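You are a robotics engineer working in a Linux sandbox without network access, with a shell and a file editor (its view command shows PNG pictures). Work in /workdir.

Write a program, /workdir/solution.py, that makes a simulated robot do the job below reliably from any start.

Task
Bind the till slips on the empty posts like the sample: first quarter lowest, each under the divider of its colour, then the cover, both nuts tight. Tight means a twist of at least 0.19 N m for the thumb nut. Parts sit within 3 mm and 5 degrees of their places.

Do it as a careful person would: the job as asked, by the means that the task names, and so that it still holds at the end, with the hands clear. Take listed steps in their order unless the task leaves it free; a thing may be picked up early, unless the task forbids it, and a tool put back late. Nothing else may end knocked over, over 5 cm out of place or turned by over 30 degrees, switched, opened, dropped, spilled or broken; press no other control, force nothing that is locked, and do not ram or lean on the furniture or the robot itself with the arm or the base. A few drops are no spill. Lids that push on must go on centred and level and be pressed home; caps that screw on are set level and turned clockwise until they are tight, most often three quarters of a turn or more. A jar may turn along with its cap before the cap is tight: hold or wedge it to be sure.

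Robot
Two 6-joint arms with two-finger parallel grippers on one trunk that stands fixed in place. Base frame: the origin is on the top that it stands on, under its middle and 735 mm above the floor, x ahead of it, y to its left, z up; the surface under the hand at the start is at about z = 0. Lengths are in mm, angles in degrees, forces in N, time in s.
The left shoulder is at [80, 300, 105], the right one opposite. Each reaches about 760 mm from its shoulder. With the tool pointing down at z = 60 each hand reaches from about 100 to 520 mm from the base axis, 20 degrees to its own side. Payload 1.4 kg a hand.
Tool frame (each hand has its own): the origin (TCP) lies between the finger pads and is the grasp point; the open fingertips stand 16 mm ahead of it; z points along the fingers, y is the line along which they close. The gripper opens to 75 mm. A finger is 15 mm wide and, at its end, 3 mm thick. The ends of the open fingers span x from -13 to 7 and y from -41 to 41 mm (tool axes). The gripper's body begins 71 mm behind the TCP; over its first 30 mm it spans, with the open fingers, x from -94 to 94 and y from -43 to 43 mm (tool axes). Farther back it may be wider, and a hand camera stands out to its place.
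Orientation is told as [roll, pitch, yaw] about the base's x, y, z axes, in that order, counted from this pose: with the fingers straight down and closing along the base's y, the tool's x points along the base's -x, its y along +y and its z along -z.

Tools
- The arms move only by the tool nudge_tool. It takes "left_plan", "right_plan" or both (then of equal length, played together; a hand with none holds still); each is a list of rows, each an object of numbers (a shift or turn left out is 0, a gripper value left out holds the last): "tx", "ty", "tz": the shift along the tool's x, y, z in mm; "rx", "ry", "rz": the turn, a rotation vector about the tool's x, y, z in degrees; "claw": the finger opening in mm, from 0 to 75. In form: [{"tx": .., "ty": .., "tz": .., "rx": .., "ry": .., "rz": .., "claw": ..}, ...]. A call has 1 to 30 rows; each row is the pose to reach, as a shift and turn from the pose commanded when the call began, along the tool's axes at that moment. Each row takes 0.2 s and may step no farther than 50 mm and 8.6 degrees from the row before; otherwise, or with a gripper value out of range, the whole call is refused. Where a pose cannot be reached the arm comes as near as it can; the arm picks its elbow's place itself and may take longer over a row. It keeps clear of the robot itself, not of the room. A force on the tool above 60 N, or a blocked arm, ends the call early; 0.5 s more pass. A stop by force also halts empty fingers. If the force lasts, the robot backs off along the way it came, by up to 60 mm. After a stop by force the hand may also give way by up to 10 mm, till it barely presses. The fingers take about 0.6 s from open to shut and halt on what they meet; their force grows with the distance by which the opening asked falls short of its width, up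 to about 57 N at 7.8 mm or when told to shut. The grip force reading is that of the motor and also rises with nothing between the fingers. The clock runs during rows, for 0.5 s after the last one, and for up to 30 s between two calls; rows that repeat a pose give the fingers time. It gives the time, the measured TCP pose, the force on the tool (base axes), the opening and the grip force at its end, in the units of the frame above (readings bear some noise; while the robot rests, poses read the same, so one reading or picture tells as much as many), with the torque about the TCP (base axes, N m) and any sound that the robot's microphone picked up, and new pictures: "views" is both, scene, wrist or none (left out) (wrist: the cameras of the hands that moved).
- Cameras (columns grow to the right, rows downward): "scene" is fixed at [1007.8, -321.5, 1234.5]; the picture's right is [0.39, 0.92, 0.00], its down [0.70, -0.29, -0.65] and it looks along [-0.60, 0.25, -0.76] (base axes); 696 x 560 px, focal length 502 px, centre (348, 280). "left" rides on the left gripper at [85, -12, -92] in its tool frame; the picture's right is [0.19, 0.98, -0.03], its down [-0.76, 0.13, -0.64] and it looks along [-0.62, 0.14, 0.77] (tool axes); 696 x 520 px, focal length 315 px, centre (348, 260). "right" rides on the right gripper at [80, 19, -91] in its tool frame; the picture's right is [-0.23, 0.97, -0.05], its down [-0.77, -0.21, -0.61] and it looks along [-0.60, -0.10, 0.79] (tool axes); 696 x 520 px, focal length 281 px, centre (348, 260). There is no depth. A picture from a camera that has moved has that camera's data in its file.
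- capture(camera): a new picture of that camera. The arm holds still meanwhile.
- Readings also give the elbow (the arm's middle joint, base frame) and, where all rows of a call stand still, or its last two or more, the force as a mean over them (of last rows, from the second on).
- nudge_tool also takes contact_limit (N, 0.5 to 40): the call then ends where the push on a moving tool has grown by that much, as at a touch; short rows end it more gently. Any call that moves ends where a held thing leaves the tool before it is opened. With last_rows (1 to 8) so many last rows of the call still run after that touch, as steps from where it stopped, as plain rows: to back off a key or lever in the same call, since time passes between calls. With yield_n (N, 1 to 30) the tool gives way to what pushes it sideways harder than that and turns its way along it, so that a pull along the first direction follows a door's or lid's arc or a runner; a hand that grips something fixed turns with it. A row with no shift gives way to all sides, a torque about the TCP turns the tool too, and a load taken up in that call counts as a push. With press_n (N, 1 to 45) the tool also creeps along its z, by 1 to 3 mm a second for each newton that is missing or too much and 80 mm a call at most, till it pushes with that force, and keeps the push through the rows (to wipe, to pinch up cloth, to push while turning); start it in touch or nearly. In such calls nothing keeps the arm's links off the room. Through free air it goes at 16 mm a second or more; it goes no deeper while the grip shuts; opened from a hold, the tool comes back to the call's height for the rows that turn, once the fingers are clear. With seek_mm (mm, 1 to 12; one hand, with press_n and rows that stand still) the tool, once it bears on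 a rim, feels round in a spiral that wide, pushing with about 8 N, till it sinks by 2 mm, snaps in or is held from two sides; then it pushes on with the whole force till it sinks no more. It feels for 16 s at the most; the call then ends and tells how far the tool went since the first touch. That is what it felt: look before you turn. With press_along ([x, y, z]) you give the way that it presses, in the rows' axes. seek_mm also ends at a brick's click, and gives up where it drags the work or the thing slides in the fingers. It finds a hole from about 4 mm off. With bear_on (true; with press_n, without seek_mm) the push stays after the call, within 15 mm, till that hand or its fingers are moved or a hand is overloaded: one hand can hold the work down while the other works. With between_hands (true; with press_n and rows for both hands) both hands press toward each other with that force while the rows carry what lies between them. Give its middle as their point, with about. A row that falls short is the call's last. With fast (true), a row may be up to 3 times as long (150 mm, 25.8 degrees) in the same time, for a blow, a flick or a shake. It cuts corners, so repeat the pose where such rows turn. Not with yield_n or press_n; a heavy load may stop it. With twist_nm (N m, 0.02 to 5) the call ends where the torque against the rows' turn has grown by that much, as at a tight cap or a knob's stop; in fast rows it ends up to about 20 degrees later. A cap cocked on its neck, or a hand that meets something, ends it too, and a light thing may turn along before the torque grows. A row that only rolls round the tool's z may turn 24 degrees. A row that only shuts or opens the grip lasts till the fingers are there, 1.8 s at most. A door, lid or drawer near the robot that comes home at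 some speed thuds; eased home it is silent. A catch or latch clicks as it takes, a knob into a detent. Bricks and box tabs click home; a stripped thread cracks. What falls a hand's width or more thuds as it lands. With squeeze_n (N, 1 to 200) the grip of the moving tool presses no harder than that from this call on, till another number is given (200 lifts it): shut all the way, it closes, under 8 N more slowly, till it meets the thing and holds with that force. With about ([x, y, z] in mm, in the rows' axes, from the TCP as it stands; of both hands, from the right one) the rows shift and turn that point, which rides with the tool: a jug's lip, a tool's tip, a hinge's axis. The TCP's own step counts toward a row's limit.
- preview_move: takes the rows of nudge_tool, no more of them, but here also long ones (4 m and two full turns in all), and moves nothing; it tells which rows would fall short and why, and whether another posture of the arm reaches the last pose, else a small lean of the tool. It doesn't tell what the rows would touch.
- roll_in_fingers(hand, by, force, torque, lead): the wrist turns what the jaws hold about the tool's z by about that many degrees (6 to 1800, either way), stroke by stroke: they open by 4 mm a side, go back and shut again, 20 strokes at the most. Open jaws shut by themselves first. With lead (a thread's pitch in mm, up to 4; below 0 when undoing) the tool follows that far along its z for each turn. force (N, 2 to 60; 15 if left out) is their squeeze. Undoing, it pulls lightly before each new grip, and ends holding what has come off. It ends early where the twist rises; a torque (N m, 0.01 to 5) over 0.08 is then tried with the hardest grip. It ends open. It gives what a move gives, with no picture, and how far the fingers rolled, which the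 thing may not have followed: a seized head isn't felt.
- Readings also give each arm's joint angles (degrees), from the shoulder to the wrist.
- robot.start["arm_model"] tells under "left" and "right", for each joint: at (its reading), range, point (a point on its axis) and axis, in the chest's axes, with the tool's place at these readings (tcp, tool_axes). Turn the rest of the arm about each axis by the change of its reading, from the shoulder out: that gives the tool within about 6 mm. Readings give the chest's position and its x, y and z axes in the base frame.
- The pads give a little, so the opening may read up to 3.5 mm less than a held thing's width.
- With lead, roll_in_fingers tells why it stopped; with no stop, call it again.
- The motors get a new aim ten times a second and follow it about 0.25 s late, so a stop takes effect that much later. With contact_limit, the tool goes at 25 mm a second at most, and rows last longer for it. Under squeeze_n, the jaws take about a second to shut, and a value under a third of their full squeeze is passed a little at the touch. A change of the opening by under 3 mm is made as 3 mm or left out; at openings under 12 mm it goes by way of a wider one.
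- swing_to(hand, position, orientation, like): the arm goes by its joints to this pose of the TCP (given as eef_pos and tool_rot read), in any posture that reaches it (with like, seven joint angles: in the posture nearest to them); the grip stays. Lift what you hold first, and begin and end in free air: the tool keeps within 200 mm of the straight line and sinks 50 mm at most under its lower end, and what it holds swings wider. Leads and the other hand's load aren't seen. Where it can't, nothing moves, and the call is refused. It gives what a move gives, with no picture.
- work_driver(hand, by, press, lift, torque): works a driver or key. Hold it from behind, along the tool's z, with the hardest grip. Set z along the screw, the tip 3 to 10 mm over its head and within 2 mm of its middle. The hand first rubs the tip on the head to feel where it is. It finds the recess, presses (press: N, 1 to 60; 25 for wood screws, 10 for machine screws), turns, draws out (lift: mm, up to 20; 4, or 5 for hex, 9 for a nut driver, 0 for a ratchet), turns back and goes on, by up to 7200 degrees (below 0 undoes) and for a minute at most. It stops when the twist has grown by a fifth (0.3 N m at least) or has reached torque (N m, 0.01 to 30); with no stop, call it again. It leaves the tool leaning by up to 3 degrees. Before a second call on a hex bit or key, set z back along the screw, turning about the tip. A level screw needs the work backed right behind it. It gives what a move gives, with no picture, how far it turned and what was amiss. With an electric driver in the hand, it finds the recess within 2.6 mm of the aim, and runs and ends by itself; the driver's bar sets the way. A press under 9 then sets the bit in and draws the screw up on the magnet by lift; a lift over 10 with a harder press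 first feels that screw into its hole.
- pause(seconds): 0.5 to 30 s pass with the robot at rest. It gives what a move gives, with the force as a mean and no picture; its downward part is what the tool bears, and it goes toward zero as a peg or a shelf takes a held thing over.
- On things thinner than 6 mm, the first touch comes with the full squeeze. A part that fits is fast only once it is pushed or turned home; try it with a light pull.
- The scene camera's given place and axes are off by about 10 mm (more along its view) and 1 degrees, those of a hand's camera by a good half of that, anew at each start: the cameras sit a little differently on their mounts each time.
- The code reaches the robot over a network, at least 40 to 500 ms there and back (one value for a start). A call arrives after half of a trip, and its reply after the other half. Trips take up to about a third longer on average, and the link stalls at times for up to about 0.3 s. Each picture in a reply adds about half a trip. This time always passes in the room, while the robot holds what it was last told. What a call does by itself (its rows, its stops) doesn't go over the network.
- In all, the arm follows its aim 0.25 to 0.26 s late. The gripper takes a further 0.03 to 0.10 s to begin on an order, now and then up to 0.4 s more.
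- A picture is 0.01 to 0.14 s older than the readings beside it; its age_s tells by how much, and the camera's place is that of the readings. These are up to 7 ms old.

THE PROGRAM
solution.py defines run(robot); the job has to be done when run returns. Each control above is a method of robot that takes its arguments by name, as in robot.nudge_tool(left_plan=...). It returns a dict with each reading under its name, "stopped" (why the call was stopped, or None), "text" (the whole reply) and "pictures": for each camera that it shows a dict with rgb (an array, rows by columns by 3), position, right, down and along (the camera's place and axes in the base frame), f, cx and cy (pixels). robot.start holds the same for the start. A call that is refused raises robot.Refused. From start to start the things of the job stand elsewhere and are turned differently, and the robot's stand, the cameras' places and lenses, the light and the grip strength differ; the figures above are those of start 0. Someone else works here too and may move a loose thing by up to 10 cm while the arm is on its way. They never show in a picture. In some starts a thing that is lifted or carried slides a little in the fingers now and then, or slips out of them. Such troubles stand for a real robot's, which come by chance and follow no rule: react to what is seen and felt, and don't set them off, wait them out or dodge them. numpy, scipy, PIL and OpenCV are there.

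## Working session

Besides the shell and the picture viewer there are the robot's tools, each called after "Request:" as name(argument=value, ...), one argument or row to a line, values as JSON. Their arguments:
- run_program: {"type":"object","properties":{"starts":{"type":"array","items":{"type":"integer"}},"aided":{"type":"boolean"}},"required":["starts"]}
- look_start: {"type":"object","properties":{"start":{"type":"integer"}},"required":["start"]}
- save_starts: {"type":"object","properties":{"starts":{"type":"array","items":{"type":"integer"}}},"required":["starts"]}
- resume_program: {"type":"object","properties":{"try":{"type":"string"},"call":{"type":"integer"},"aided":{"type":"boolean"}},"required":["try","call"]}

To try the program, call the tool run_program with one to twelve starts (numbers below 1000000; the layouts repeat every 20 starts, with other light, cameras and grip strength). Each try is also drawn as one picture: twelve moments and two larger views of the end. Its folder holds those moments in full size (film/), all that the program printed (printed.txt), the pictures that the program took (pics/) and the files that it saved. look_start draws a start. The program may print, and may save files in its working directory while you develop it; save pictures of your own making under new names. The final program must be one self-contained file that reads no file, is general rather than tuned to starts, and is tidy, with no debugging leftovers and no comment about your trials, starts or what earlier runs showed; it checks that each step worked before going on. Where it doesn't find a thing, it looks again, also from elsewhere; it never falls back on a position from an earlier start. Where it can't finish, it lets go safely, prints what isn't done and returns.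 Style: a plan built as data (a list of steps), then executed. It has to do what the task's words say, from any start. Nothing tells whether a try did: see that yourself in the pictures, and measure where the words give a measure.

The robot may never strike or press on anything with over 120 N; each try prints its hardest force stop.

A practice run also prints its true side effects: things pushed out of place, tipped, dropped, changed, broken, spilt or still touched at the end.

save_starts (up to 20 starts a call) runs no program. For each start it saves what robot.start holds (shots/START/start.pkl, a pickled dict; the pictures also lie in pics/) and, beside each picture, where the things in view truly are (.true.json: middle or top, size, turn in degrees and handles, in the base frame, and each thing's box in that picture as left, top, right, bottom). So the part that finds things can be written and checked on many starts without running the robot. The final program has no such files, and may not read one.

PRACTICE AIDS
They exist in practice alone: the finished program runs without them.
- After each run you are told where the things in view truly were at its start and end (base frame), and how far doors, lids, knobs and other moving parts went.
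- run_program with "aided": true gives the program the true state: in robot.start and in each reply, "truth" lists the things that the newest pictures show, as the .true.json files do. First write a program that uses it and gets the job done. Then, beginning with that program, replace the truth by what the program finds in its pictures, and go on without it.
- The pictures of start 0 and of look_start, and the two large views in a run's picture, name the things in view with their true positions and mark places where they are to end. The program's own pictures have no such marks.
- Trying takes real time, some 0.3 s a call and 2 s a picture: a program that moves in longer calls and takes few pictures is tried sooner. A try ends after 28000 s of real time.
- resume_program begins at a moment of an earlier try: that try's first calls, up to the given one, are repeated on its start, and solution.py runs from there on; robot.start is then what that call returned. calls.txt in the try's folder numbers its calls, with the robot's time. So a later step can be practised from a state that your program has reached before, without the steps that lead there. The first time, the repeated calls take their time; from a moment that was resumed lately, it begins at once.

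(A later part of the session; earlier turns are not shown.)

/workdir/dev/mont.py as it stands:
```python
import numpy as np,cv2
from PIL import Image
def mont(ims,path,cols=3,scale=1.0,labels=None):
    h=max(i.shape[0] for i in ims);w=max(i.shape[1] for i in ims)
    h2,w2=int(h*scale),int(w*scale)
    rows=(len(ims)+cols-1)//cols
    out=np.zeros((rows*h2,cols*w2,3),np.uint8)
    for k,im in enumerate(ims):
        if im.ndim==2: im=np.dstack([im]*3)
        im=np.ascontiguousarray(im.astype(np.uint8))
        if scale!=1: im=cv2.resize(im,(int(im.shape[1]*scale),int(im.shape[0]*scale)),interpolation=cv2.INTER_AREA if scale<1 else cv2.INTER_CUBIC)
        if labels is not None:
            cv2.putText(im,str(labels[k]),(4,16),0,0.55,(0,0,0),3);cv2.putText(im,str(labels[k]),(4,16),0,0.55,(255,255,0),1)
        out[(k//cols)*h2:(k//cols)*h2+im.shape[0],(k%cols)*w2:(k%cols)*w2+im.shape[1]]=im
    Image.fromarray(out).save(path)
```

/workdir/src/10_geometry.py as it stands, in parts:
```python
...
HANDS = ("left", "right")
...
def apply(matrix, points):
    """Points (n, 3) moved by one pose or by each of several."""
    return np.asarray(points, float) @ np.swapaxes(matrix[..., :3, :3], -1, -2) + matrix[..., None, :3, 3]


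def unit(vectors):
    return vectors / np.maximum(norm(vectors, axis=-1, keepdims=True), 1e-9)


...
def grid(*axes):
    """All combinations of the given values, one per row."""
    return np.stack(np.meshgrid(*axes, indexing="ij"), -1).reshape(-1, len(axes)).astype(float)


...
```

Request:
run_program(
  starts=[112,113,114,115,116,117,118,119],
  aided=true,
)

```text
start 112: the program ran to its end; ended at 70 s after 26 calls; force stops 0; side effects: none; picture: runs/007_start112/film.png
truly, at the start (base frame, mm): file back middle [371.0, 239.0, 35.0], turned 92.0 degrees; yellow slip bundle middle [464.0, 618.0, 6.0], turned -51.0 degrees; yellow divider middle [487.0, 3.0, 12.0], turned -5.0 degrees; green slip bundle middle [491.0, 101.0, 6.0], turned -180.0 degrees; green divider middle [507.0, 164.0, 9.0], turned -140.0 degrees; blue slip bundle middle [502.0, 348.0, 6.0], turned -156.0 degrees; blue divider middle [323.0, 93.0, 12.0], turned -23.0 degrees; pink slip bundle middle [498.0, 485.0, 6.0], turned -175.0 degrees; pink divider middle [261.0, 12.0, 13.0], turned 134.0 degrees; file cover middle [327.0, -87.0, 10.0], turned -133.0 degrees; thumb nut middle [383.0, 366.0, 8.0], turned 102.0 degrees; thumb nut middle [432.0, 193.0, 8.0], turned -58.0 degrees; black desk pad middle [411.0, 253.0, -1.0], turned 88.0 degrees; finished slip file middle [367.0, 508.0, 37.0], turned 85.0 degrees; sample sign middle [294.0, 515.0, 56.0], turned 88.0 degrees; wooden rest middle [485.0, -35.0, 6.0], turned 88.0 degrees
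truly, at the end (base frame, mm): file back middle [371.0, 239.0, 35.0], turned 92.0 degrees; yellow slip bundle middle [464.0, 618.0, 6.0], turned -51.0 degrees; yellow divider middle [487.0, 3.0, 12.0], turned -5.0 degrees; green slip bundle middle [491.0, 101.0, 6.0], turned -180.0 degrees; green divider middle [507.0, 164.0, 9.0], turned -140.0 degrees; blue slip bundle middle [502.0, 348.0, 6.0], turned -156.0 degrees; blue divider middle [323.0, 93.0, 12.0], turned -23.0 degrees; pink slip bundle middle [498.0, 485.0, 6.0], turned -175.0 degrees; pink divider middle [261.0, 12.0, 13.0], turned 134.0 degrees; file cover middle [327.0, -87.0, 10.0], turned -133.0 degrees; thumb nut middle [383.0, 366.0, 8.0], turned 102.0 degrees; thumb nut middle [432.0, 193.0, 8.0], turned -58.0 degrees; sample sign middle [294.0, 515.0, 56.0], turned 88.0 degrees; finished slip file middle [367.0, 508.0, 37.0], turned 85.0 degrees; black desk pad middle [411.0, 253.0, -1.0], turned 88.0 degrees

start 113: the program ran to its end; ended at 75 s after 26 calls; force stops 0; side effects: none; picture: runs/007_start113/film.png
truly, at the start (base frame, mm): file back middle [307.0, -94.0, 34.0], turned 97.0 degrees; yellow slip bundle middle [459.0, -177.0, 7.0], turned -48.0 degrees; yellow divider middle [208.0, -321.0, 14.0], turned 179.0 degrees; green slip bundle middle [441.0, 312.0, 7.0], turned 133.0 degrees; green divider middle [395.0, -483.0, 3.0], turned -161.0 degrees; blue slip bundle middle [494.0, 207.0, 7.0], turned -1.0 degrees; blue divider middle [230.0, -170.0, 10.0], turned 86.0 degrees; pink slip bundle middle [468.0, 31.0, 7.0], turned -91.0 degrees; pink divider middle [268.0, -401.0, 14.0], turned 0.0 degrees; file cover middle [441.0, -333.0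, 13.0], turned 15.0 degrees; thumb nut middle [557.0, -59.0, 6.0], turned -162.0 degrees; thumb nut middle [506.0, -67.0, 9.0], turned -177.0 degrees; wooden rest middle [438.0, -374.0, 8.0], turned 86.0 degrees; finished slip file middle [338.0, 184.0, 36.0], turned 83.0 degrees; wooden rest middle [259.0, -314.0, 8.0], turned 96.0 degrees; sample sign middle [262.0, 194.0, 58.0], turned 86.0 degrees
truly, at the end (base frame, mm): file back middle [307.0, -94.0, 34.0], turned 97.0 degrees; yellow slip bundle middle [459.0, -177.0, 7.0], turned -48.0 degrees; yellow divider middle [208.0, -321.0, 14.0], turned 179.0 degrees; green slip bundle middle [441.0, 312.0, 7.0], turned 133.0 degrees; green divider middle [395.0, -483.0, 3.0], turned -161.0 degrees; blue slip bundle middle [494.0, 207.0, 7.0], turned -1.0 degrees; blue divider middle [230.0, -170.0, 10.0], turned 86.0 degrees; pink slip bundle middle [468.0, 31.0, 7.0], turned -91.0 degrees; pink divider middle [268.0, -401.0, 14.0], turned 0.0 degrees; file cover middle [441.0, -333.0, 13.0], turned 15.0 degrees; thumb nut middle [557.0, -59.0, 6.0], turned -162.0 degrees; thumb nut middle [506.0, -67.0, 9.0], turned -177.0 degrees; wooden rest middle [259.0, -314.0, 8.0], turned 96.0 degrees; sample sign middle [262.0, 194.0, 58.0], turned 86.0 degrees; finished slip file middle [338.0, 184.0, 36.0], turned 83.0 degrees; wooden rest middle [438.0, -374.0, 8.0], turned 86.0 degrees

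start 114: the program ran to its end; ended at 81 s after 26 calls; force stops 0; side effects: none; picture: runs/007_start114/film.png
truly, at the start (base frame, mm): file back middle [408.0, 112.0, 35.0], turned 150.0 degrees; yellow slip bundle middle [412.0, 243.0, 5.0], turned -15.0 degrees; yellow divider middle [243.0, -30.0, 9.0], turned 145.0 degrees; green slip bundle middle [552.0, 549.0, 4.0], turned 165.0 degrees; green divider middle [485.0, -157.0, 13.0], turned -130.0 degrees; blue slip bundle middle [522.0, 408.0, 5.0], turned -76.0 degrees; blue divider middle [293.0, -155.0, 12.0], turned -52.0 degrees; pink slip bundle middle [571.0, 239.0, 5.0], turned 110.0 degrees; pink divider middle [304.0, -163.0, 8.0], turned -117.0 degrees; file cover middle [475.0, -116.0, 10.0], turned 166.0 degrees; thumb nut middle [501.0, -2.0, 7.0], turned 167.0 degrees; thumb nut middle [552.0, 49.0, 7.0], turned 87.0 degrees; finished slip file middle [390.0, 420.0, 37.0], turned 81.0 degrees; sample sign middle [313.0, 433.0, 53.0], turned 84.0 degrees; black desk pad middle [417.0, 150.0, -2.0], turned 84.0 degrees; wooden rest middle [467.0, -160.0, 4.0], turned 101.0 degrees
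truly, at the end (base frame, mm): file back middle [408.0, 112.0, 35.0], turned 150.0 degrees; yellow slip bundle middle [412.0, 243.0, 5.0], turned -15.0 degrees; yellow divider middle [243.0, -30.0, 9.0], turned 145.0 degrees; green slip bundle middle [552.0, 549.0, 4.0], turned 165.0 degrees; green divider middle [485.0, -157.0, 13.0], turned -130.0 degrees; blue slip bundle middle [522.0, 408.0, 5.0], turned -76.0 degrees; blue divider middle [293.0, -155.0, 12.0], turned -52.0 degrees; pink slip bundle middle [571.0, 239.0, 5.0], turned 110.0 degrees; pink divider middle [304.0, -163.0, 8.0], turned -117.0 degrees; file cover middle [475.0, -116.0, 10.0], turned 166.0 degrees; thumb nut middle [501.0, -2.0, 7.0], turned 167.0 degrees; thumb nut middle [552.0, 49.0, 7.0], turned 87.0 degrees; sample sign middle [313.0, 433.0, 53.0], turned 84.0 degrees; finished slip file middle [390.0, 420.0, 37.0], turned 81.0 degrees

start 115: the program ran to its end; ended at 73 s after 26 calls; force stops 0; side effects: none; picture: runs/007_start115/film.png
truly, at the start (base frame, mm): file back middle [338.0, -67.0, 29.0], turned 85.0 degrees; yellow slip bundle middle [484.0, 188.0, 0.0], turned 15.0 degrees; yellow divider middle [289.0, -290.0, 2.0], turned -117.0 degrees; green slip bundle middle [508.0, 294.0, 0.0], turned 6.0 degrees; green divider middle [448.0, -380.0, 8.0], turned -32.0 degrees; blue slip bundle middle [473.0, 71.0, 0.0], turned -170.0 degrees; blue divider middle [233.0, -182.0, 6.0], turned 97.0 degrees; pink slip bundle middle [458.0, -166.0, 0.0], turned 94.0 degrees; pink divider middle [228.0, -379.0, 7.0], turned -51.0 degrees; file cover middle [452.0, -316.0, 6.0], turned 172.0 degrees; thumb nut middle [375.0, 67.0, 2.0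], turned 49.0 degrees; thumb nut middle [410.0, -39.0, 2.0], turned 105.0 degrees; wooden rest middle [446.0, -363.0, 0.0], turned 85.0 degrees; finished slip file middle [353.0, 186.0, 31.0], turned 82.0 degrees; wooden rest middle [281.0, -307.0, 1.0], turned 86.0 degrees; sample sign middle [279.0, 197.0, 46.0], turned 85.0 degrees
truly, at the end (base frame, mm): file back middle [338.0, -67.0, 29.0], turned 85.0 degrees; yellow slip bundle middle [484.0, 188.0, 0.0], turned 15.0 degrees; yellow divider middle [289.0, -290.0, 2.0], turned -117.0 degrees; green slip bundle middle [508.0, 294.0, 0.0], turned 6.0 degrees; green divider middle [448.0, -380.0, 8.0], turned -32.0 degrees; blue slip bundle middle [473.0, 71.0, 0.0], turned -170.0 degrees; blue divider middle [233.0, -182.0, 6.0], turned 97.0 degrees; pink slip bundle middle [458.0, -166.0, 0.0], turned 94.0 degrees; pink divider middle [228.0, -379.0, 7.0], turned -51.0 degrees; file cover middle [452.0, -316.0, 6.0], turned 172.0 degrees; thumb nut middle [375.0, 67.0, 2.0], turned 49.0 degrees; thumb nut middle [410.0, -39.0, 2.0], turned 105.0 degrees; wooden rest middle [281.0, -307.0, 1.0], turned 86.0 degrees; sample sign middle [279.0, 197.0, 46.0], turned 85.0 degrees; finished slip file middle [353.0, 186.0, 31.0], turned 82.0 degrees; wooden rest middle [446.0, -363.0, 0.0], turned 85.0 degrees

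start 116: the program ran to its end; ended at 70 s after 26 calls; force stops 0; side effects: none; picture: runs/007_start116/film.png
truly, at the start (base frame, mm): file back middle [310.0, 198.0, 36.0], turned 128.0 degrees; yellow slip bundle middle [378.0, 466.0, 5.0], turned -1.0 degrees; yellow divider middle [260.0, 50.0, 10.0], turned -175.0 degrees; green slip bundle middle [371.0, 606.0, 4.0], turned -71.0 degrees; green divider middle [441.0, -192.0, 2.0], turned 90.0 degrees; blue slip bundle middle [436.0, 74.0, 5.0], turned -179.0 degrees; blue divider middle [270.0, -47.0, 10.0], turned -174.0 degrees; pink slip bundle middle [391.0, 370.0, 5.0], turned 6.0 degrees; pink divider middle [194.0, -128.0, 8.0], turned 8.0 degrees; file cover middle [438.0, -21.0, 10.0], turned 7.0 degrees; thumb nut middle [447.0, 315.0, 7.0], turned 102.0 degrees; thumb nut middle [282.0, 326.0, 7.0], turned 54.0 degrees; black desk pad middle [328.0, 204.0, -2.0], turned 97.0 degrees; finished slip file middle [248.0, 446.0, 38.0], turned 94.0 degrees; wooden rest middle [443.0, -67.0, 4.0], turned 97.0 degrees; sample sign middle [175.0, 443.0, 50.0], turned 97.0 degrees
truly, at the end (base frame, mm): file back middle [310.0, 198.0, 36.0], turned 128.0 degrees; yellow slip bundle middle [378.0, 466.0, 5.0], turned -1.0 degrees; yellow divider middle [260.0, 50.0, 10.0], turned -175.0 degrees; green slip bundle middle [371.0, 606.0, 4.0], turned -71.0 degrees; green divider middle [441.0, -192.0, 2.0], turned 90.0 degrees; blue slip bundle middle [436.0, 74.0, 5.0], turned -179.0 degrees; blue divider middle [270.0, -47.0, 10.0], turned -174.0 degrees; pink slip bundle middle [391.0, 370.0, 5.0], turned 6.0 degrees; pink divider middle [194.0, -128.0, 8.0],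 turned 8.0 degrees; file cover middle [438.0, -21.0, 10.0], turned 7.0 degrees; thumb nut middle [447.0, 315.0, 7.0], turned 102.0 degrees; thumb nut middle [282.0, 326.0, 7.0], turned 54.0 degrees; sample sign middle [175.0, 443.0, 50.0], turned 97.0 degrees; finished slip file middle [248.0, 446.0, 38.0], turned 94.0 degrees; black desk pad middle [328.0, 204.0, -2.0], turned 97.0 degrees; wooden rest middle [276.0, -45.0, 4.0], turned 97.0 degrees

start 117: the program ran to its end; ended at 69 s after 26 calls; force stops 0; side effects: none; picture: runs/007_start117/film.png
truly, at the start (base frame, mm): file back middle [320.0, 172.0, 29.0], turned 86.0 degrees; yellow slip bundle middle [438.0, 233.0, 0.0], turned -109.0 degrees; yellow divider middle [251.0, -113.0, 6.0], turned -169.0 degrees; green slip bundle middle [462.0, 513.0, -1.0], turned 10.0 degrees; green divider middle [380.0, -61.0, 9.0], turned 96.0 degrees; blue slip bundle middle [418.0, -24.0, 0.0], turned -2.0 degrees; blue divider middle [186.0, -16.0, 4.0], turned 13.0 degrees; pink slip bundle middle [435.0, 361.0, 0.0], turned 8.0 degrees; pink divider middle [245.0, -208.0, 6.0], turned -175.0 degrees; file cover middle [423.0, -114.0, 7.0], turned -2.0 degrees; thumb nut middle [533.0, 9.0, -2.0], turned -160.0 degrees; thumb nut middle [402.0, 50.0, 2.0], turned -19.0 degrees; finished slip file middle [306.0, 385.0, 30.0], turned 85.0 degrees; wooden rest middle [421.0, -159.0, 1.0], turned 88.0 degrees; sample sign middle [232.0, 393.0, 46.0], turned 88.0 degrees; black desk pad middle [349.0, 130.0, -6.0], turned 88.0 degrees
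truly, at the end (base frame, mm): file back middle [320.0, 172.0, 29.0], turned 86.0 degrees; yellow slip bundle middle [438.0, 233.0, 0.0], turned -109.0 degrees; yellow divider middle [251.0, -113.0, 6.0], turned -169.0 degrees; green slip bundle middle [462.0, 513.0, -1.0], turned 10.0 degrees; green divider middle [380.0, -61.0, 9.0], turned 96.0 degrees; blue slip bundle middle [418.0, -24.0, 0.0], turned -2.0 degrees; blue divider middle [186.0, -16.0, 4.0], turned 13.0 degrees; pink slip bundle middle [435.0, 361.0, 0.0], turned 8.0 degrees; pink divider middle [245.0, -208.0, 6.0], turned -175.0 degrees; file cover middle [423.0, -114.0, 7.0], turned -2.0 degrees; thumb nut middle [533.0, 9.0, -2.0], turned -160.0 degrees; thumb nut middle [402.0, 50.0, 2.0], turned -19.0 degrees; sample sign middle [232.0, 393.0, 46.0], turned 88.0 degrees; finished slip file middle [306.0, 385.0, 30.0], turned 85.0 degrees; wooden rest middle [253.0, -116.0, 0.0], turned 84.0 degrees; wooden rest middle [421.0, -159.0, 1.0], turned 88.0 degrees

start 118: the program ran to its end; ended at 74 s after 26 calls; force stops 0; side effects: none; picture: runs/007_start118/film.png
truly, at the start (base frame, mm): file back middle [313.0, -35.0, 39.0], turned 97.0 degrees; yellow slip bundle middle [446.0, 221.0, 8.0], turned 1.0 degrees; yellow divider middle [269.0, -306.0, 16.0], turned -9.0 degrees; green slip bundle middle [457.0, 325.0, 8.0], turned -174.0 degrees; green divider middle [504.0, -218.0, 16.0], turned 178.0 degrees; blue slip bundle middle [453.0, 90.0, 8.0], turned 149.0 degrees; blue divider middle [231.0, -134.0, 12.0], turned 111.0 degrees; pink slip bundle middle [471.0, -140.0, 8.0], turned 158.0 degrees; pink divider middle [290.0, -379.0, 14.0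], turned -172.0 degrees; file cover middle [461.0, -275.0, 14.0], turned 2.0 degrees; thumb nut middle [512.0, -71.0, 10.0], turned 17.0 degrees; thumb nut middle [432.0, -23.0, 10.0], turned -5.0 degrees; finished slip file middle [317.0, 235.0, 41.0], turned 88.0 degrees; wooden rest middle [460.0, -322.0, 8.0], turned 91.0 degrees; wooden rest middle [291.0, -280.0, 8.0], turned 91.0 degrees; sample sign middle [242.0, 239.0, 58.0], turned 91.0 degrees
truly, at the end (base frame, mm): file back middle [313.0, -35.0, 39.0], turned 97.0 degrees; yellow slip bundle middle [446.0, 221.0, 8.0], turned 1.0 degrees; yellow divider middle [269.0, -306.0, 16.0], turned -9.0 degrees; green slip bundle middle [457.0, 325.0, 8.0], turned -174.0 degrees; green divider middle [504.0, -218.0, 16.0], turned 178.0 degrees; blue slip bundle middle [453.0, 90.0, 8.0], turned 149.0 degrees; blue divider middle [231.0, -134.0, 12.0], turned 111.0 degrees; pink slip bundle middle [471.0, -140.0, 8.0], turned 158.0 degrees; pink divider middle [290.0, -379.0, 14.0], turned -172.0 degrees; file cover middle [461.0, -275.0, 14.0], turned 2.0 degrees; thumb nut middle [512.0, -71.0, 10.0], turned 17.0 degrees; thumb nut middle [432.0, -23.0, 10.0], turned -5.0 degrees; sample sign middle [242.0, 239.0, 58.0], turned 91.0 degrees; wooden rest middle [291.0, -280.0, 8.0], turned 91.0 degrees; finished slip file middle [317.0, 235.0, 41.0], turned 88.0 degrees; wooden rest middle [460.0, -322.0, 8.0], turned 91.0 degrees

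start 119: the program ran to its end; ended at 70 s after 26 calls; force stops 0; side effects: none; picture: runs/007_start119/film.png
truly, at the start (base frame, mm): file back middle [319.0, 272.0, 27.0], turned -103.0 degrees; yellow slip bundle middle [460.0, 76.0, 0.0], turned -167.0 degrees; yellow divider middle [258.0, -22.0, 5.0], turned -1.0 degrees; green slip bundle middle [445.0, 589.0, 0.0], turned -84.0 degrees; green divider middle [395.0, -217.0, -5.0], turned -31.0 degrees; blue slip bundle middle [419.0, 446.0, 0.0], turned -157.0 degrees; blue divider middle [194.0, 230.0, -3.0], turned 69.0 degrees; pink slip bundle middle [505.0, 353.0, 0.0], turned -90.0 degrees; pink divider middle [179.0, -123.0, 3.0], turned 22.0 degrees; file cover middle [434.0, -30.0, 6.0], turned -168.0 degrees; thumb nut middle [474.0, 203.0, 2.0], turned -6.0 degrees; thumb nut middle [530.0, 198.0, -2.0], turned -50.0 degrees; black desk pad middle [338.0, 211.0, -7.0], turned 92.0 degrees; finished slip file middle [274.0, 460.0, 29.0], turned 89.0 degrees; wooden rest middle [435.0, -69.0, 0.0], turned 92.0 degrees; sample sign middle [197.0, 462.0, 44.0], turned 92.0 degrees
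truly, at the end (base frame, mm): file back middle [319.0, 272.0, 27.0], turned -103.0 degrees; yellow slip bundle middle [460.0, 76.0, 0.0], turned -167.0 degrees; yellow divider middle [258.0, -22.0, 5.0], turned -1.0 degrees; green slip bundle middle [445.0, 589.0, 0.0], turned -84.0 degrees; green divider middle [395.0, -217.0, -5.0], turned -31.0 degrees; blue slip bundle middle [419.0, 446.0, 0.0], turned -157.0 degrees; blue divider middle [194.0, 230.0, -3.0], turned 69.0 degrees; pink slip bundle middle [505.0, 353.0, 0.0], turned -90.0 degrees; pink divider middle [179.0, -123.0, 3.0], turned 22.0 degrees; file cover middle [434.0, -30.0, 6.0], turned -168.0 degrees; thumb nut middle [474.0, 203.0, 2.0], turned -6.0 degrees; thumb nut middle [530.0, 198.0, -2.0], turned -50.0 degrees; sample sign middle [197.0, 462.0, 44.0], turned 92.0 degrees; finished slip file middle [274.0, 460.0, 29.0], turned 89.0 degrees; black desk pad middle [338.0, 211.0, -7.0], turned 92.0 degrees
```

```bash
cd /workdir
python3 - <<'E'
import sys,pickle,glob;sys.path.insert(0,'/workdir/dev')
from mont import *
ims=[];lab=[]
for f in sorted(glob.glob('runs/00[67]_start1*/survey.pkl')):
    st,sc,log=pickle.load(open(f,'rb'))
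    ims.append(log[7][1]['pictures']['left']['rgb']);lab.append(f[14:17])
mont(ims,'v/a.png',5,0.55,lab)
E
```

```text
(no output)
```

View /workdir/v/a.png

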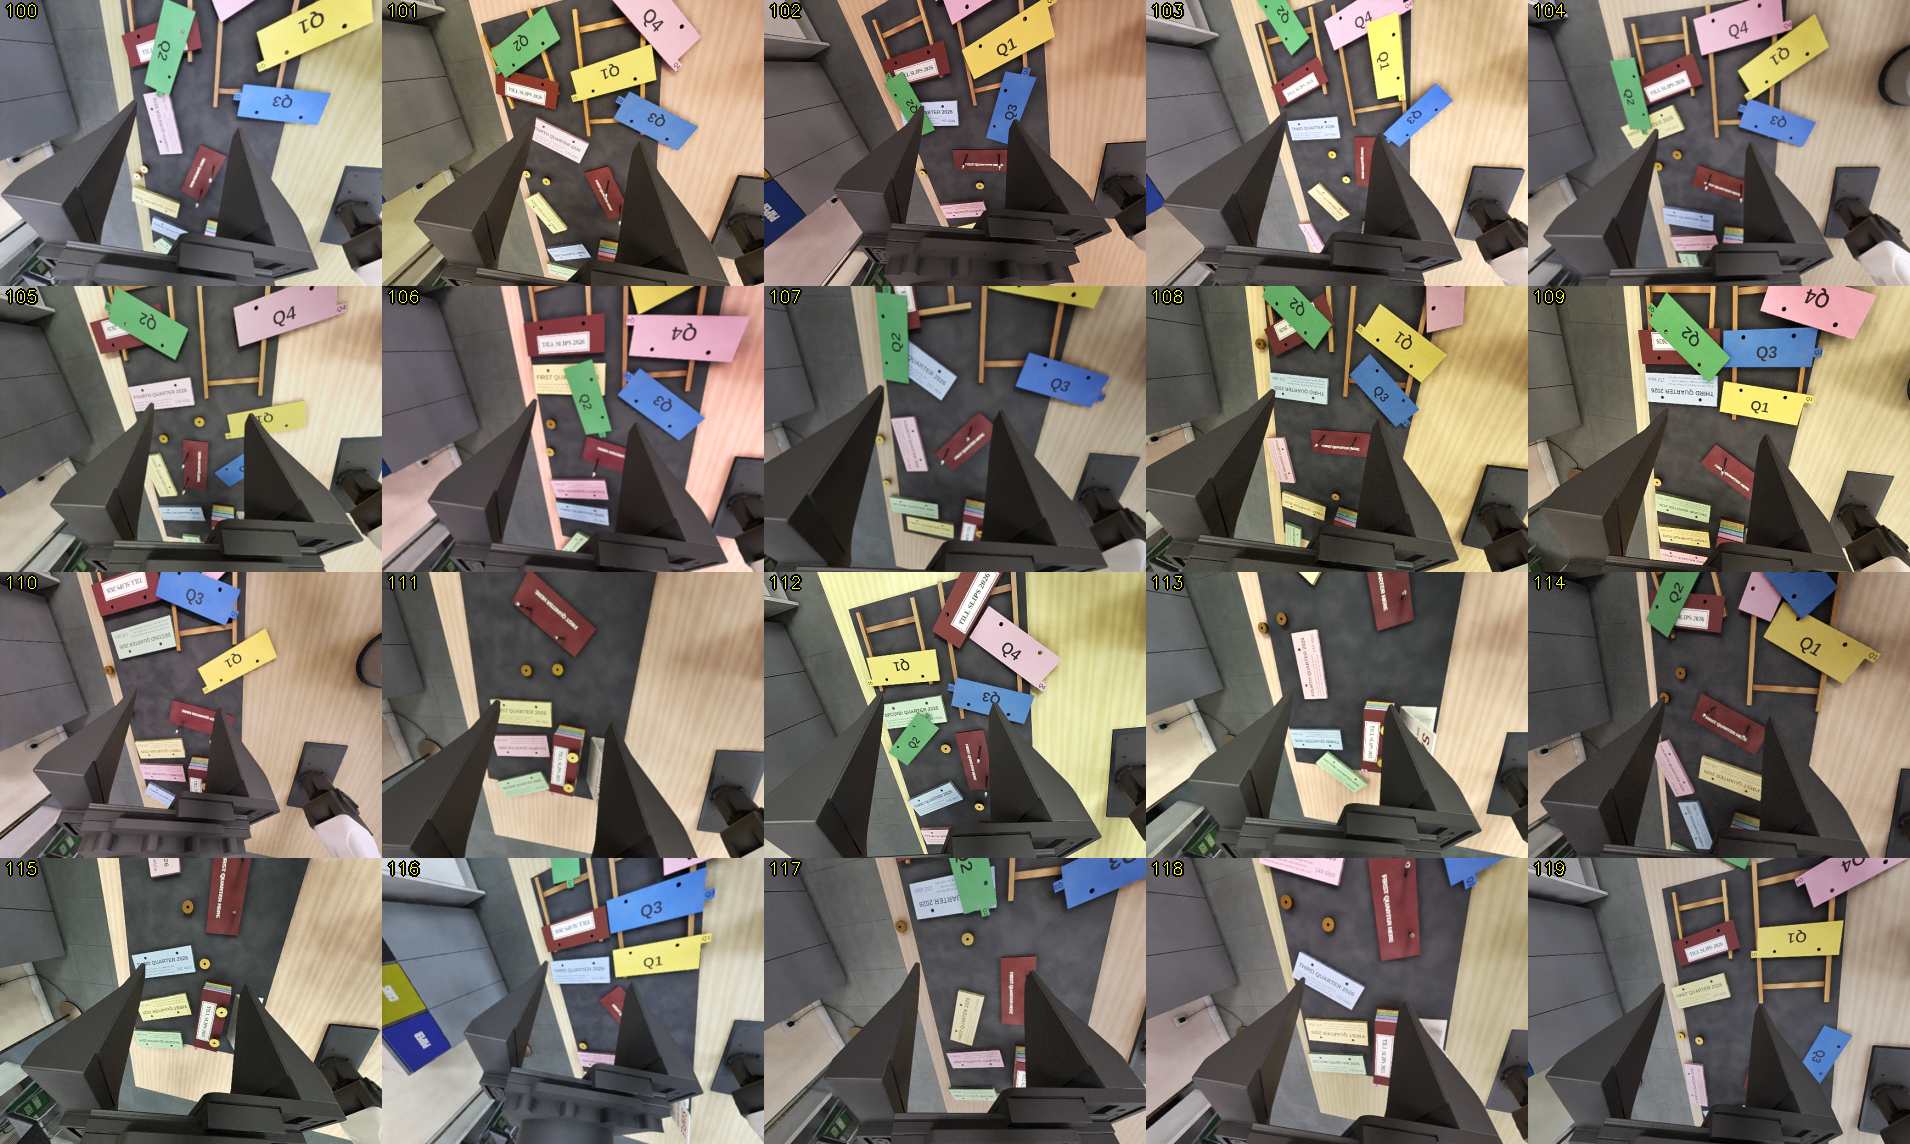

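```bash
cd /workdir; sed -i 's/change\[rows\] @ camera_slopes\[k\]$/change[rows] @ camera_slopes[k].T/' src/20_calibration.py; dev/build.sh; time python3 dev/cal_all.py | sed 's/  */ /g'
```

```text
100 n=2996 min=[3582 2410] med=0.12 t=5+0 base [ 0.4 0.7 -0.7 0.2 -0.4] [-0.4 -0.7 0.7 -0. 0.4] cam [-2.3 2.8 3.5 0.2 -0.1 0. ] [ 4.7 4.8 9.5 -0.2 -0. -0. ]
101 n=4213 min=[4845 3581] med=0.10 t=6+1 base [-0.2 0.4 -0.3 0. 0.1] [ 0.2 -0.4 0.3 0. -0.1] cam [ 0.6 -4. 8. 0.1 -0.2 -0.1] [ 1.2 -9.2 -4.9 0.1 0.3 0. ]
102 n=3660 min=[3848 3472] med=0.11 t=6+0 base [ 0.6 -0.6 -1.2 0.2 0.1] [-0.6 0.6 1.1 0. -0.1] cam [-2.1 6.7 -2.4 0.6 0.3 0.2] [-4.1 -5. -4.7 -0. 0.4 0.2]
103 n=4014 min=[4223 3805] med=0.12 t=6+1 base [ 0.1 -0.5 -0.6 0.1 0.2] [-0.1 0.5 0.6 0. -0.2] cam [-2.7 2.1 7.6 -0. -0.2 -0. ] [ 4.4 3.6 6.8 0.3 0. -0. ]
104 n=4806 min=[5335 4277] med=0.10 t=5+1 base [-0.3 1.2 -0.1 0.1 0.1] [ 0.3 -1.2 0.1 -0.1 -0.1] cam [-4.3 -1.1 2.2 0.2 0.6 0.2] [-5.1 1.9 -8.4 0. 0.6 0.2]
105 n=3112 min=[3924 2300] med=0.10 t=5+0 base [ 0.7 -0.8 -1.3 0.2 -0. ] [-0.7 0.8 1.3 0.1 0. ] cam [ 2.1 4.1 10.9 -0.7 0.3 0.1] [-3.1 -2.7 9.2 -0.2 0.3 0.1]
106 n=4570 min=[5875 3265] med=0.10 t=5+1 base [-0.2 -2.2 0.6 -0.1 -0. ] [ 0.2 2.2 -0.6 -0.1 0. ] cam [-4.1 -2.3 2.5 -0.3 -0.1 0. ] [1.5 3.9 7.9 0.7 0.3 0. ]
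107 n=4255 min=[4751 3759] med=0.10 t=5+1 base [ 0.1 0.7 -1.1 0.3 -0.4] [-0.1 -0.7 1.1 -0. 0.4] cam [ 1.5 3.3 12.5 -0.6 0.1 -0.1] [-4.5 0.8 6. 0. 0.1 -0. ]
108 n=3622 min=[3742 3502] med=0.11 t=6+1 base [-0.2 0.5 1. -0.1 0. ] [ 0.2 -0.5 -1. -0.1 -0. ] cam [ 0. 9.2 5.5 -0.1 -0.2 -0.1] [ 0.3 -4. 4.3 0.2 0.3 0.1]
109 n=2958 min=[3377 2539] med=0.11 t=5+0 base [ 0.4 1. -1.4 0.2 -0.1] [-0.4 -1. 1.4 0.1 0.1] cam [-0.7 -1.3 -1.2 -0.2 0.1 -0. ] [ 4.7 2.8 4.2 -0.1 0.6 0.1]
110 n=3276 min=[3499 3053] med=0.11 t=5+0 base [-0.2 1.2 0.2 0.1 0.2] [ 0.2 -1.2 -0.2 -0.1 -0.2] cam [ 2.5 -0.9 -5.7 0.2 0.8 0.3] [ 0.8 2.2 3.6 -0. -0.3 -0.1]
111 n=3378 min=[3127 3629] med=0.10 t=5+1 base [ 0.2 0.2 -0.6 0.1 0.2] [-0.2 -0.2 0.6 0. -0.2] cam [ 4.5 -6.6 11.9 0.1 0.1 -0. ] [ 0.9 -0.5 6. -0.2 -0.5 -0.2]
112 n=2443 min=[3069 1817] med=0.13 t=5+0 base [ 0.2 1.3 -0.5 0.1 -0. ] [-0.2 -1.3 0.5 -0. 0. ] cam [ 1. 0.5 1.6 0.6 -0.6 -0.2] [ 1.7 -0.9 -5.5 0.1 -0. -0.1]
113 n=2959 min=[2269 3649] med=0.10 t=6+0 base [ 0.3 -0.5 -0.6 0.1 0.2] [-0.3 0.5 0.6 0. -0.2] cam [ 1. 2. -6.2 0.4 -0.8 -0.3] [-2.9 1.6 -7.9 0.2 0.3 0.1]
114 n=3530 min=[4067 2993] med=0.11 t=6+0 base [-0.6 1.8 -0.3 0.2 0.5] [ 0.6 -1.8 0.3 -0.1 -0.5] cam [ 4.2 3.9 0.6 0.7 0.3 -0. ] [ 3.2 -2.4 1.7 0.8 0. 0.1]
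115 n=2637 min=[1754 3520] med=0.10 t=6+0 base [ 0.6 -0.2 0.4 0.2 -0.2] [-0.6 0.2 -0.4 -0.3 0.2] cam [ 0.7 3. 5.8 0.4 0.2 -0. ] [-3.7 1.5 -0.1 -0.1 -0.3 -0. ]
116 n=3795 min=[4342 3248] med=0.11 t=5+1 base [-0.8 -2.9 1.7 -0.2 0.4] [ 0.8 2.9 -1.7 -0.2 -0.4] cam [-4.2 5.4 -2.1 -0. 0.1 0.2] [ 3.7 -3.6 -10.3 0.1 -0.2 -0.2]
117 n=3110 min=[3377 2843] med=0.10 t=5+0 base [-0.4 -2.5 1.1 -0.3 -0.1] [ 0.4 2.5 -1.1 0. 0.1] cam [-1.7 3.1 3.8 -0.6 -0.1 -0.1] [ 1.2 -1.9 6. 0.2 0.3 -0. ]
118 n=4236 min=[3862 4610] med=0.09 t=6+1 base [-0.2 1.9 0.9 -0. -0.2] [ 0.2 -1.9 -0.9 -0.2 0.2] cam [ 0.4 -3. 6.1 -0. 0.1 0.1] [-1.5 -1.9 -1.5 -0.3 -0.2 0. ]
119 n=2777 min=[3437 2117] med=0.09 t=6+0 base [-0.7 -0.9 1.5 -0.2 0.2] [ 0.7 0.9 -1.5 -0.2 -0.2] cam [-2.3 2.1 -3.6 -0.1 -0.6 -0.1] [ 4.1 2.9 -1.1 0.5 0.4 0.1]
real	1m0.006s
user	1m53.547s
sys	0m1.760s
```

```bash
cd /workdir; cat > dev/t4.py <<'E'
import sys,pickle,glob;sys.path.insert(0,'/workdir/dev')
from sol import *
from mont import *
from scipy.optimize import least_squares
np.set_printoptions(precision=1,suppress=True,linewidth=200)
ims=[];obs=[]
for n in range(100,120):
    shots,e,truth=pickle.load(open(f'/workdir/dev/cal/{n}.pkl','rb'))
    for h in HANDS:
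        S=[s for s in shots if s.hand==h];s=S[0]
        im=np.max([a.rgb for a in S],0);g=im.mean(2).astype(np.float32)
        if n<103:
            o=im.copy();m=(~s.clear).astype(np.uint8);o[(m-cv2.erode(m,disc(1)))>0]=[255,0,0];ims.append(o[170:])
        row=[]
        for sg in(-1,1):
            a,b=s.project(apply(s.tool,[[4,39*sg,16],[-8,41*sg,-10]]));d=unit(a-b);t=np.array([-d[1],d[0]])
            u,v=np.meshgrid(np.arange(-12,12.01,.2),np.arange(-20,10.01,.2))
            P=a+u[...,None]*t+v[...,None]*d;I=cv2.remap(g,P[...,0].astype(np.float32),P[...,1].astype(np.float32),cv2.INTER_LINEAR)
            m=I<(np.median(I[:30,50:70])+np.median(I[-30:]))/2
            lab,_=ndimage.label(m);m=lab==lab[15,60]
            top=np.flatnonzero(m.sum(1)>12).max();row.append(P[top,0]+t*.2*np.flatnonzero(m[top-10]).mean())
        obs.append((s,np.array(row)))
mont(ims,'/workdir/v/a.png',3,0.8)
f=lambda x:np.array([(s.project(apply(s.tool,[[x[0],-x[1],16],[x[0],x[1],16]]))-r).ravel() for s,r in obs])
r=least_squares(lambda x:f(x).ravel(),[4,39],loss='soft_l1');print(r.x);E=f(r.x)
D=np.c_[(E[:,:2]+E[:,2:])/2,E[:,2:]-E[:,:2]];print(D[0::2].T);print(D[1::2].T)
E
python3 dev/t4.py
```

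```text
[ 5.1 38.9]
[[ 0.3  1.  -0.9  0.4  1.   1.1 -1.   0.5  0.3  0.7  0.3 -0.1  0.4 -2.  -0.2 -0.3  1.1 -0.5 -0.2 -0.9]
 [-0.9  0.6 -0.  -1.  -0.9 -0.2 -1.  -1.5 -0.5 -0.3  1.3  0.8  1.2  0.7  1.   1.1 -0.2 -1.  -1.3 -0.1]
 [-0.4  0.2  0.1 -0.2 -1.  -0.1  0.1 -0.  -0.3 -0.7 -1.  -0.8 -1.3  0.5  1.7 -0.4 -0.6  1.3  0.8 -0.5]
 [ 0.6  1.6 -0.1 -0.4  1.1  1.9 -1.2  0.5 -0.2  1.3  0.3 -1.4  0.9 -2.4 -1.2 -0.8  1.  -0.4 -0.4 -0.8]]
[[-0.1  0.9  0.6 -0.6  0.6  0.7  0.3  0.4  0.2  0.5 -0.8 -1.6 -0.5  0.2  0.3 -0.6  1.1 -0.2  0.4 -0.4]
 [-0.5  0.5  0.1 -1.4 -0.6 -0.6  1.6  0.4  0.4 -0.2  1.9  0.7  0.1 -0.4  0.7  0.6 -0.1  0.7 -0.2  1. ]
 [ 0.1  0.5 -0.1 -0.   1.5  0.3 -1.8 -0.5  0.6  1.5  0.7 -1.3 -1.3  0.3  1.3 -1.3  0.9  1.4  0.1 -0.3]
 [ 0.4  0.8  0.4  0.2  1.   0.8 -0.7  0.1  0.7  1.1 -0.4 -2.3 -0.6  1.3  1.  -1.1  0.1  0.3  0.1  0.1]]
```

View /workdir/v/a.png

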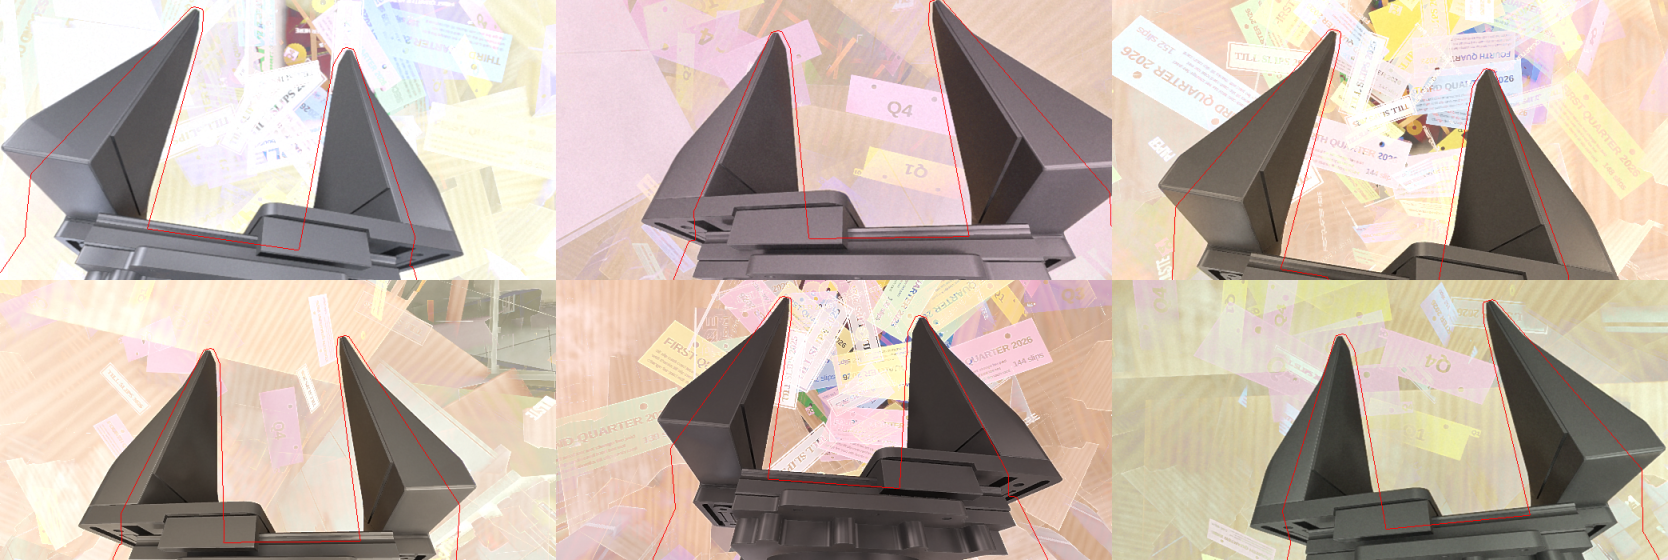

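```bash
cd /workdir; cat > dev/t5.py <<'E'
import sys,pickle,glob;sys.path.insert(0,'/workdir/dev')
from sol import *
from mont import *
from scipy.optimize import least_squares
np.set_printoptions(precision=1,suppress=True,linewidth=200)
C=[]
for n in range(100,103):
    shots,e,truth=pickle.load(open(f'/workdir/dev/cal/{n}.pkl','rb'));C+=[shots[0],shots[10]]
def tri(name,pts):
    def f(x):
        return np.ravel([C[k].project(apply(C[k].tool,[[x[0],sg*(x[1]+37.5),x[2]]]))[0]-[(u-556*(k%3))/.8,(v-280*(k//3))/.8+170] for k,sg,u,v in pts])
    r=least_squares(f,[0,0,-40]);print(name,r.x,abs(r.fun).max().round(1))
tri('front outer',[(0,-1,2,148),(2,-1,1159,187),(3,1,474,487),(4,-1,658,421),(5,1,1665,449)])
tri('rear outer',[(0,-1,18,120),(2,-1,1174,158),(3,1,457,456),(4,-1,673,392),(5,1,1646,419),(0,1,434,183),(1,-1,675,152),(3,-1,103,470)])
tri('front inner',[(0,-1,104,162),(2,-1,1247,204),(3,1,400,488),(4,-1,732,432),(5,1,1589,453),(1,1,1028,167)])
tri('seam front',[(0,-1,111,141),(2,-1,1254,184),(3,1,391,471),(4,-1,739,416),(5,1,1580,437),(1,1,1017,142)])
tri('rear inner low',[(0,-1,139,219),(2,-1,1278,252),(3,1,377,532),(4,-1,765,467),(5,1,1567,503),(1,1,975,222)])
tri('carriage front outer',[(0,1,461,236),(1,-1,642,204),(3,-1,74,516),(4,1,1062,479),(5,-1,1218,510)])
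tri('carriage back inner',[(0,1,266,203),(1,-1,840,191),(3,-1,240,503),(4,1,885,448),(5,-1,1392,485)])
tri('rail end',[(0,-1,88,213),(3,1,422,532),(4,-1,728,463),(5,1,1613,498),(1,1,1030,226)])
E
python3 dev/t5.py
```

```text
front outer [  5.8  24.  -61.7] 2.7
rear outer [ -0.9  29.8 -49. ] 16.2
front inner [ -3.7   6.7 -57.7] 15.1
seam front [  1.    5.3 -53.8] 13.9
rear inner low [-11.9  -5.3 -67.1] 27.0
carriage front outer [-43.2  81.2 -48.4] 11.3
carriage back inner [-23.5 -23.6 -52.9] 19.1
rail end [-18.    9.6 -66. ] 28.6
```

```bash
cd /workdir; cat > dev/t5.py <<'E'
import sys,pickle,glob;sys.path.insert(0,'/workdir/dev')
from sol import *
from mont import *
from scipy.optimize import minimize
np.set_printoptions(precision=1,suppress=True,linewidth=200)
C=[]
for n in range(100,108):
    shots,e,truth=pickle.load(open(f'/workdir/dev/cal/{n}.pkl','rb'))
    for S in (shots[:10],shots[10:]):
        im=np.max([a.rgb for a in S],0);g=im.mean(2).astype(np.uint8)
        t,m=cv2.threshold(g,0,1,cv2.THRESH_OTSU|cv2.THRESH_BINARY_INV)
        C.append((S[0],cv2.morphologyEx(m,cv2.MORPH_OPEN,disc(2))>0,im))
def solids(x):
    F=np.array([[5,0,16],[5,2.5,16],[x[0],0,16],[x[0],2.5,16],[x[1],0,-60],[x[1],x[2],x[3]],[x[4],x[5],x[6]],[x[7],0,-60],[x[8],x[9],-76],[x[8],0,-76],[x[10],x[11],-25]])
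    return [(F+[0,37.5,0])*[1,s,1] for s in(-1,1)]+[grid([x[12],0],[-x[13],x[13]],[-71,-100])]
def mask(s,x):
    m=np.zeros((520,696),np.uint8)
    for so in solids(x): cv2.fillConvexPoly(m,cv2.convexHull(np.round(s.project(apply(s.tool,so))*16).astype(np.int32)),1,shift=4)
    return m>0
def f(x):
    e=0
    for s,m,_ in C:
        k=mask(s,x);e+=2*np.count_nonzero(m&~k)+np.count_nonzero(k&~m)
    return e
r=minimize(f,[-8,6,24,-61,-30,28,-58,-50,0,15,-20,18,-90,70],method='Powell',options=dict(maxfev=2500,xtol=.05));print(r.x,r.fun/len(C))
ims=[]
for s,_,im in C[:6]:
    o=im.copy();m=mask(s,r.x).astype(np.uint8);o[(m-cv2.erode(m,disc(1)))>0]=[255,0,0];ims.append(o[170:])
mont(ims,'/workdir/v/a.png',3,0.7)
E
python3 dev/t5.py
```

```text
[  -3.3    5.9   25.6  -60.7 -221.3   28.2  -63.9  -56.4   24.5   -0.3  -20.    18.   -90.    41.9] 19242.75
```

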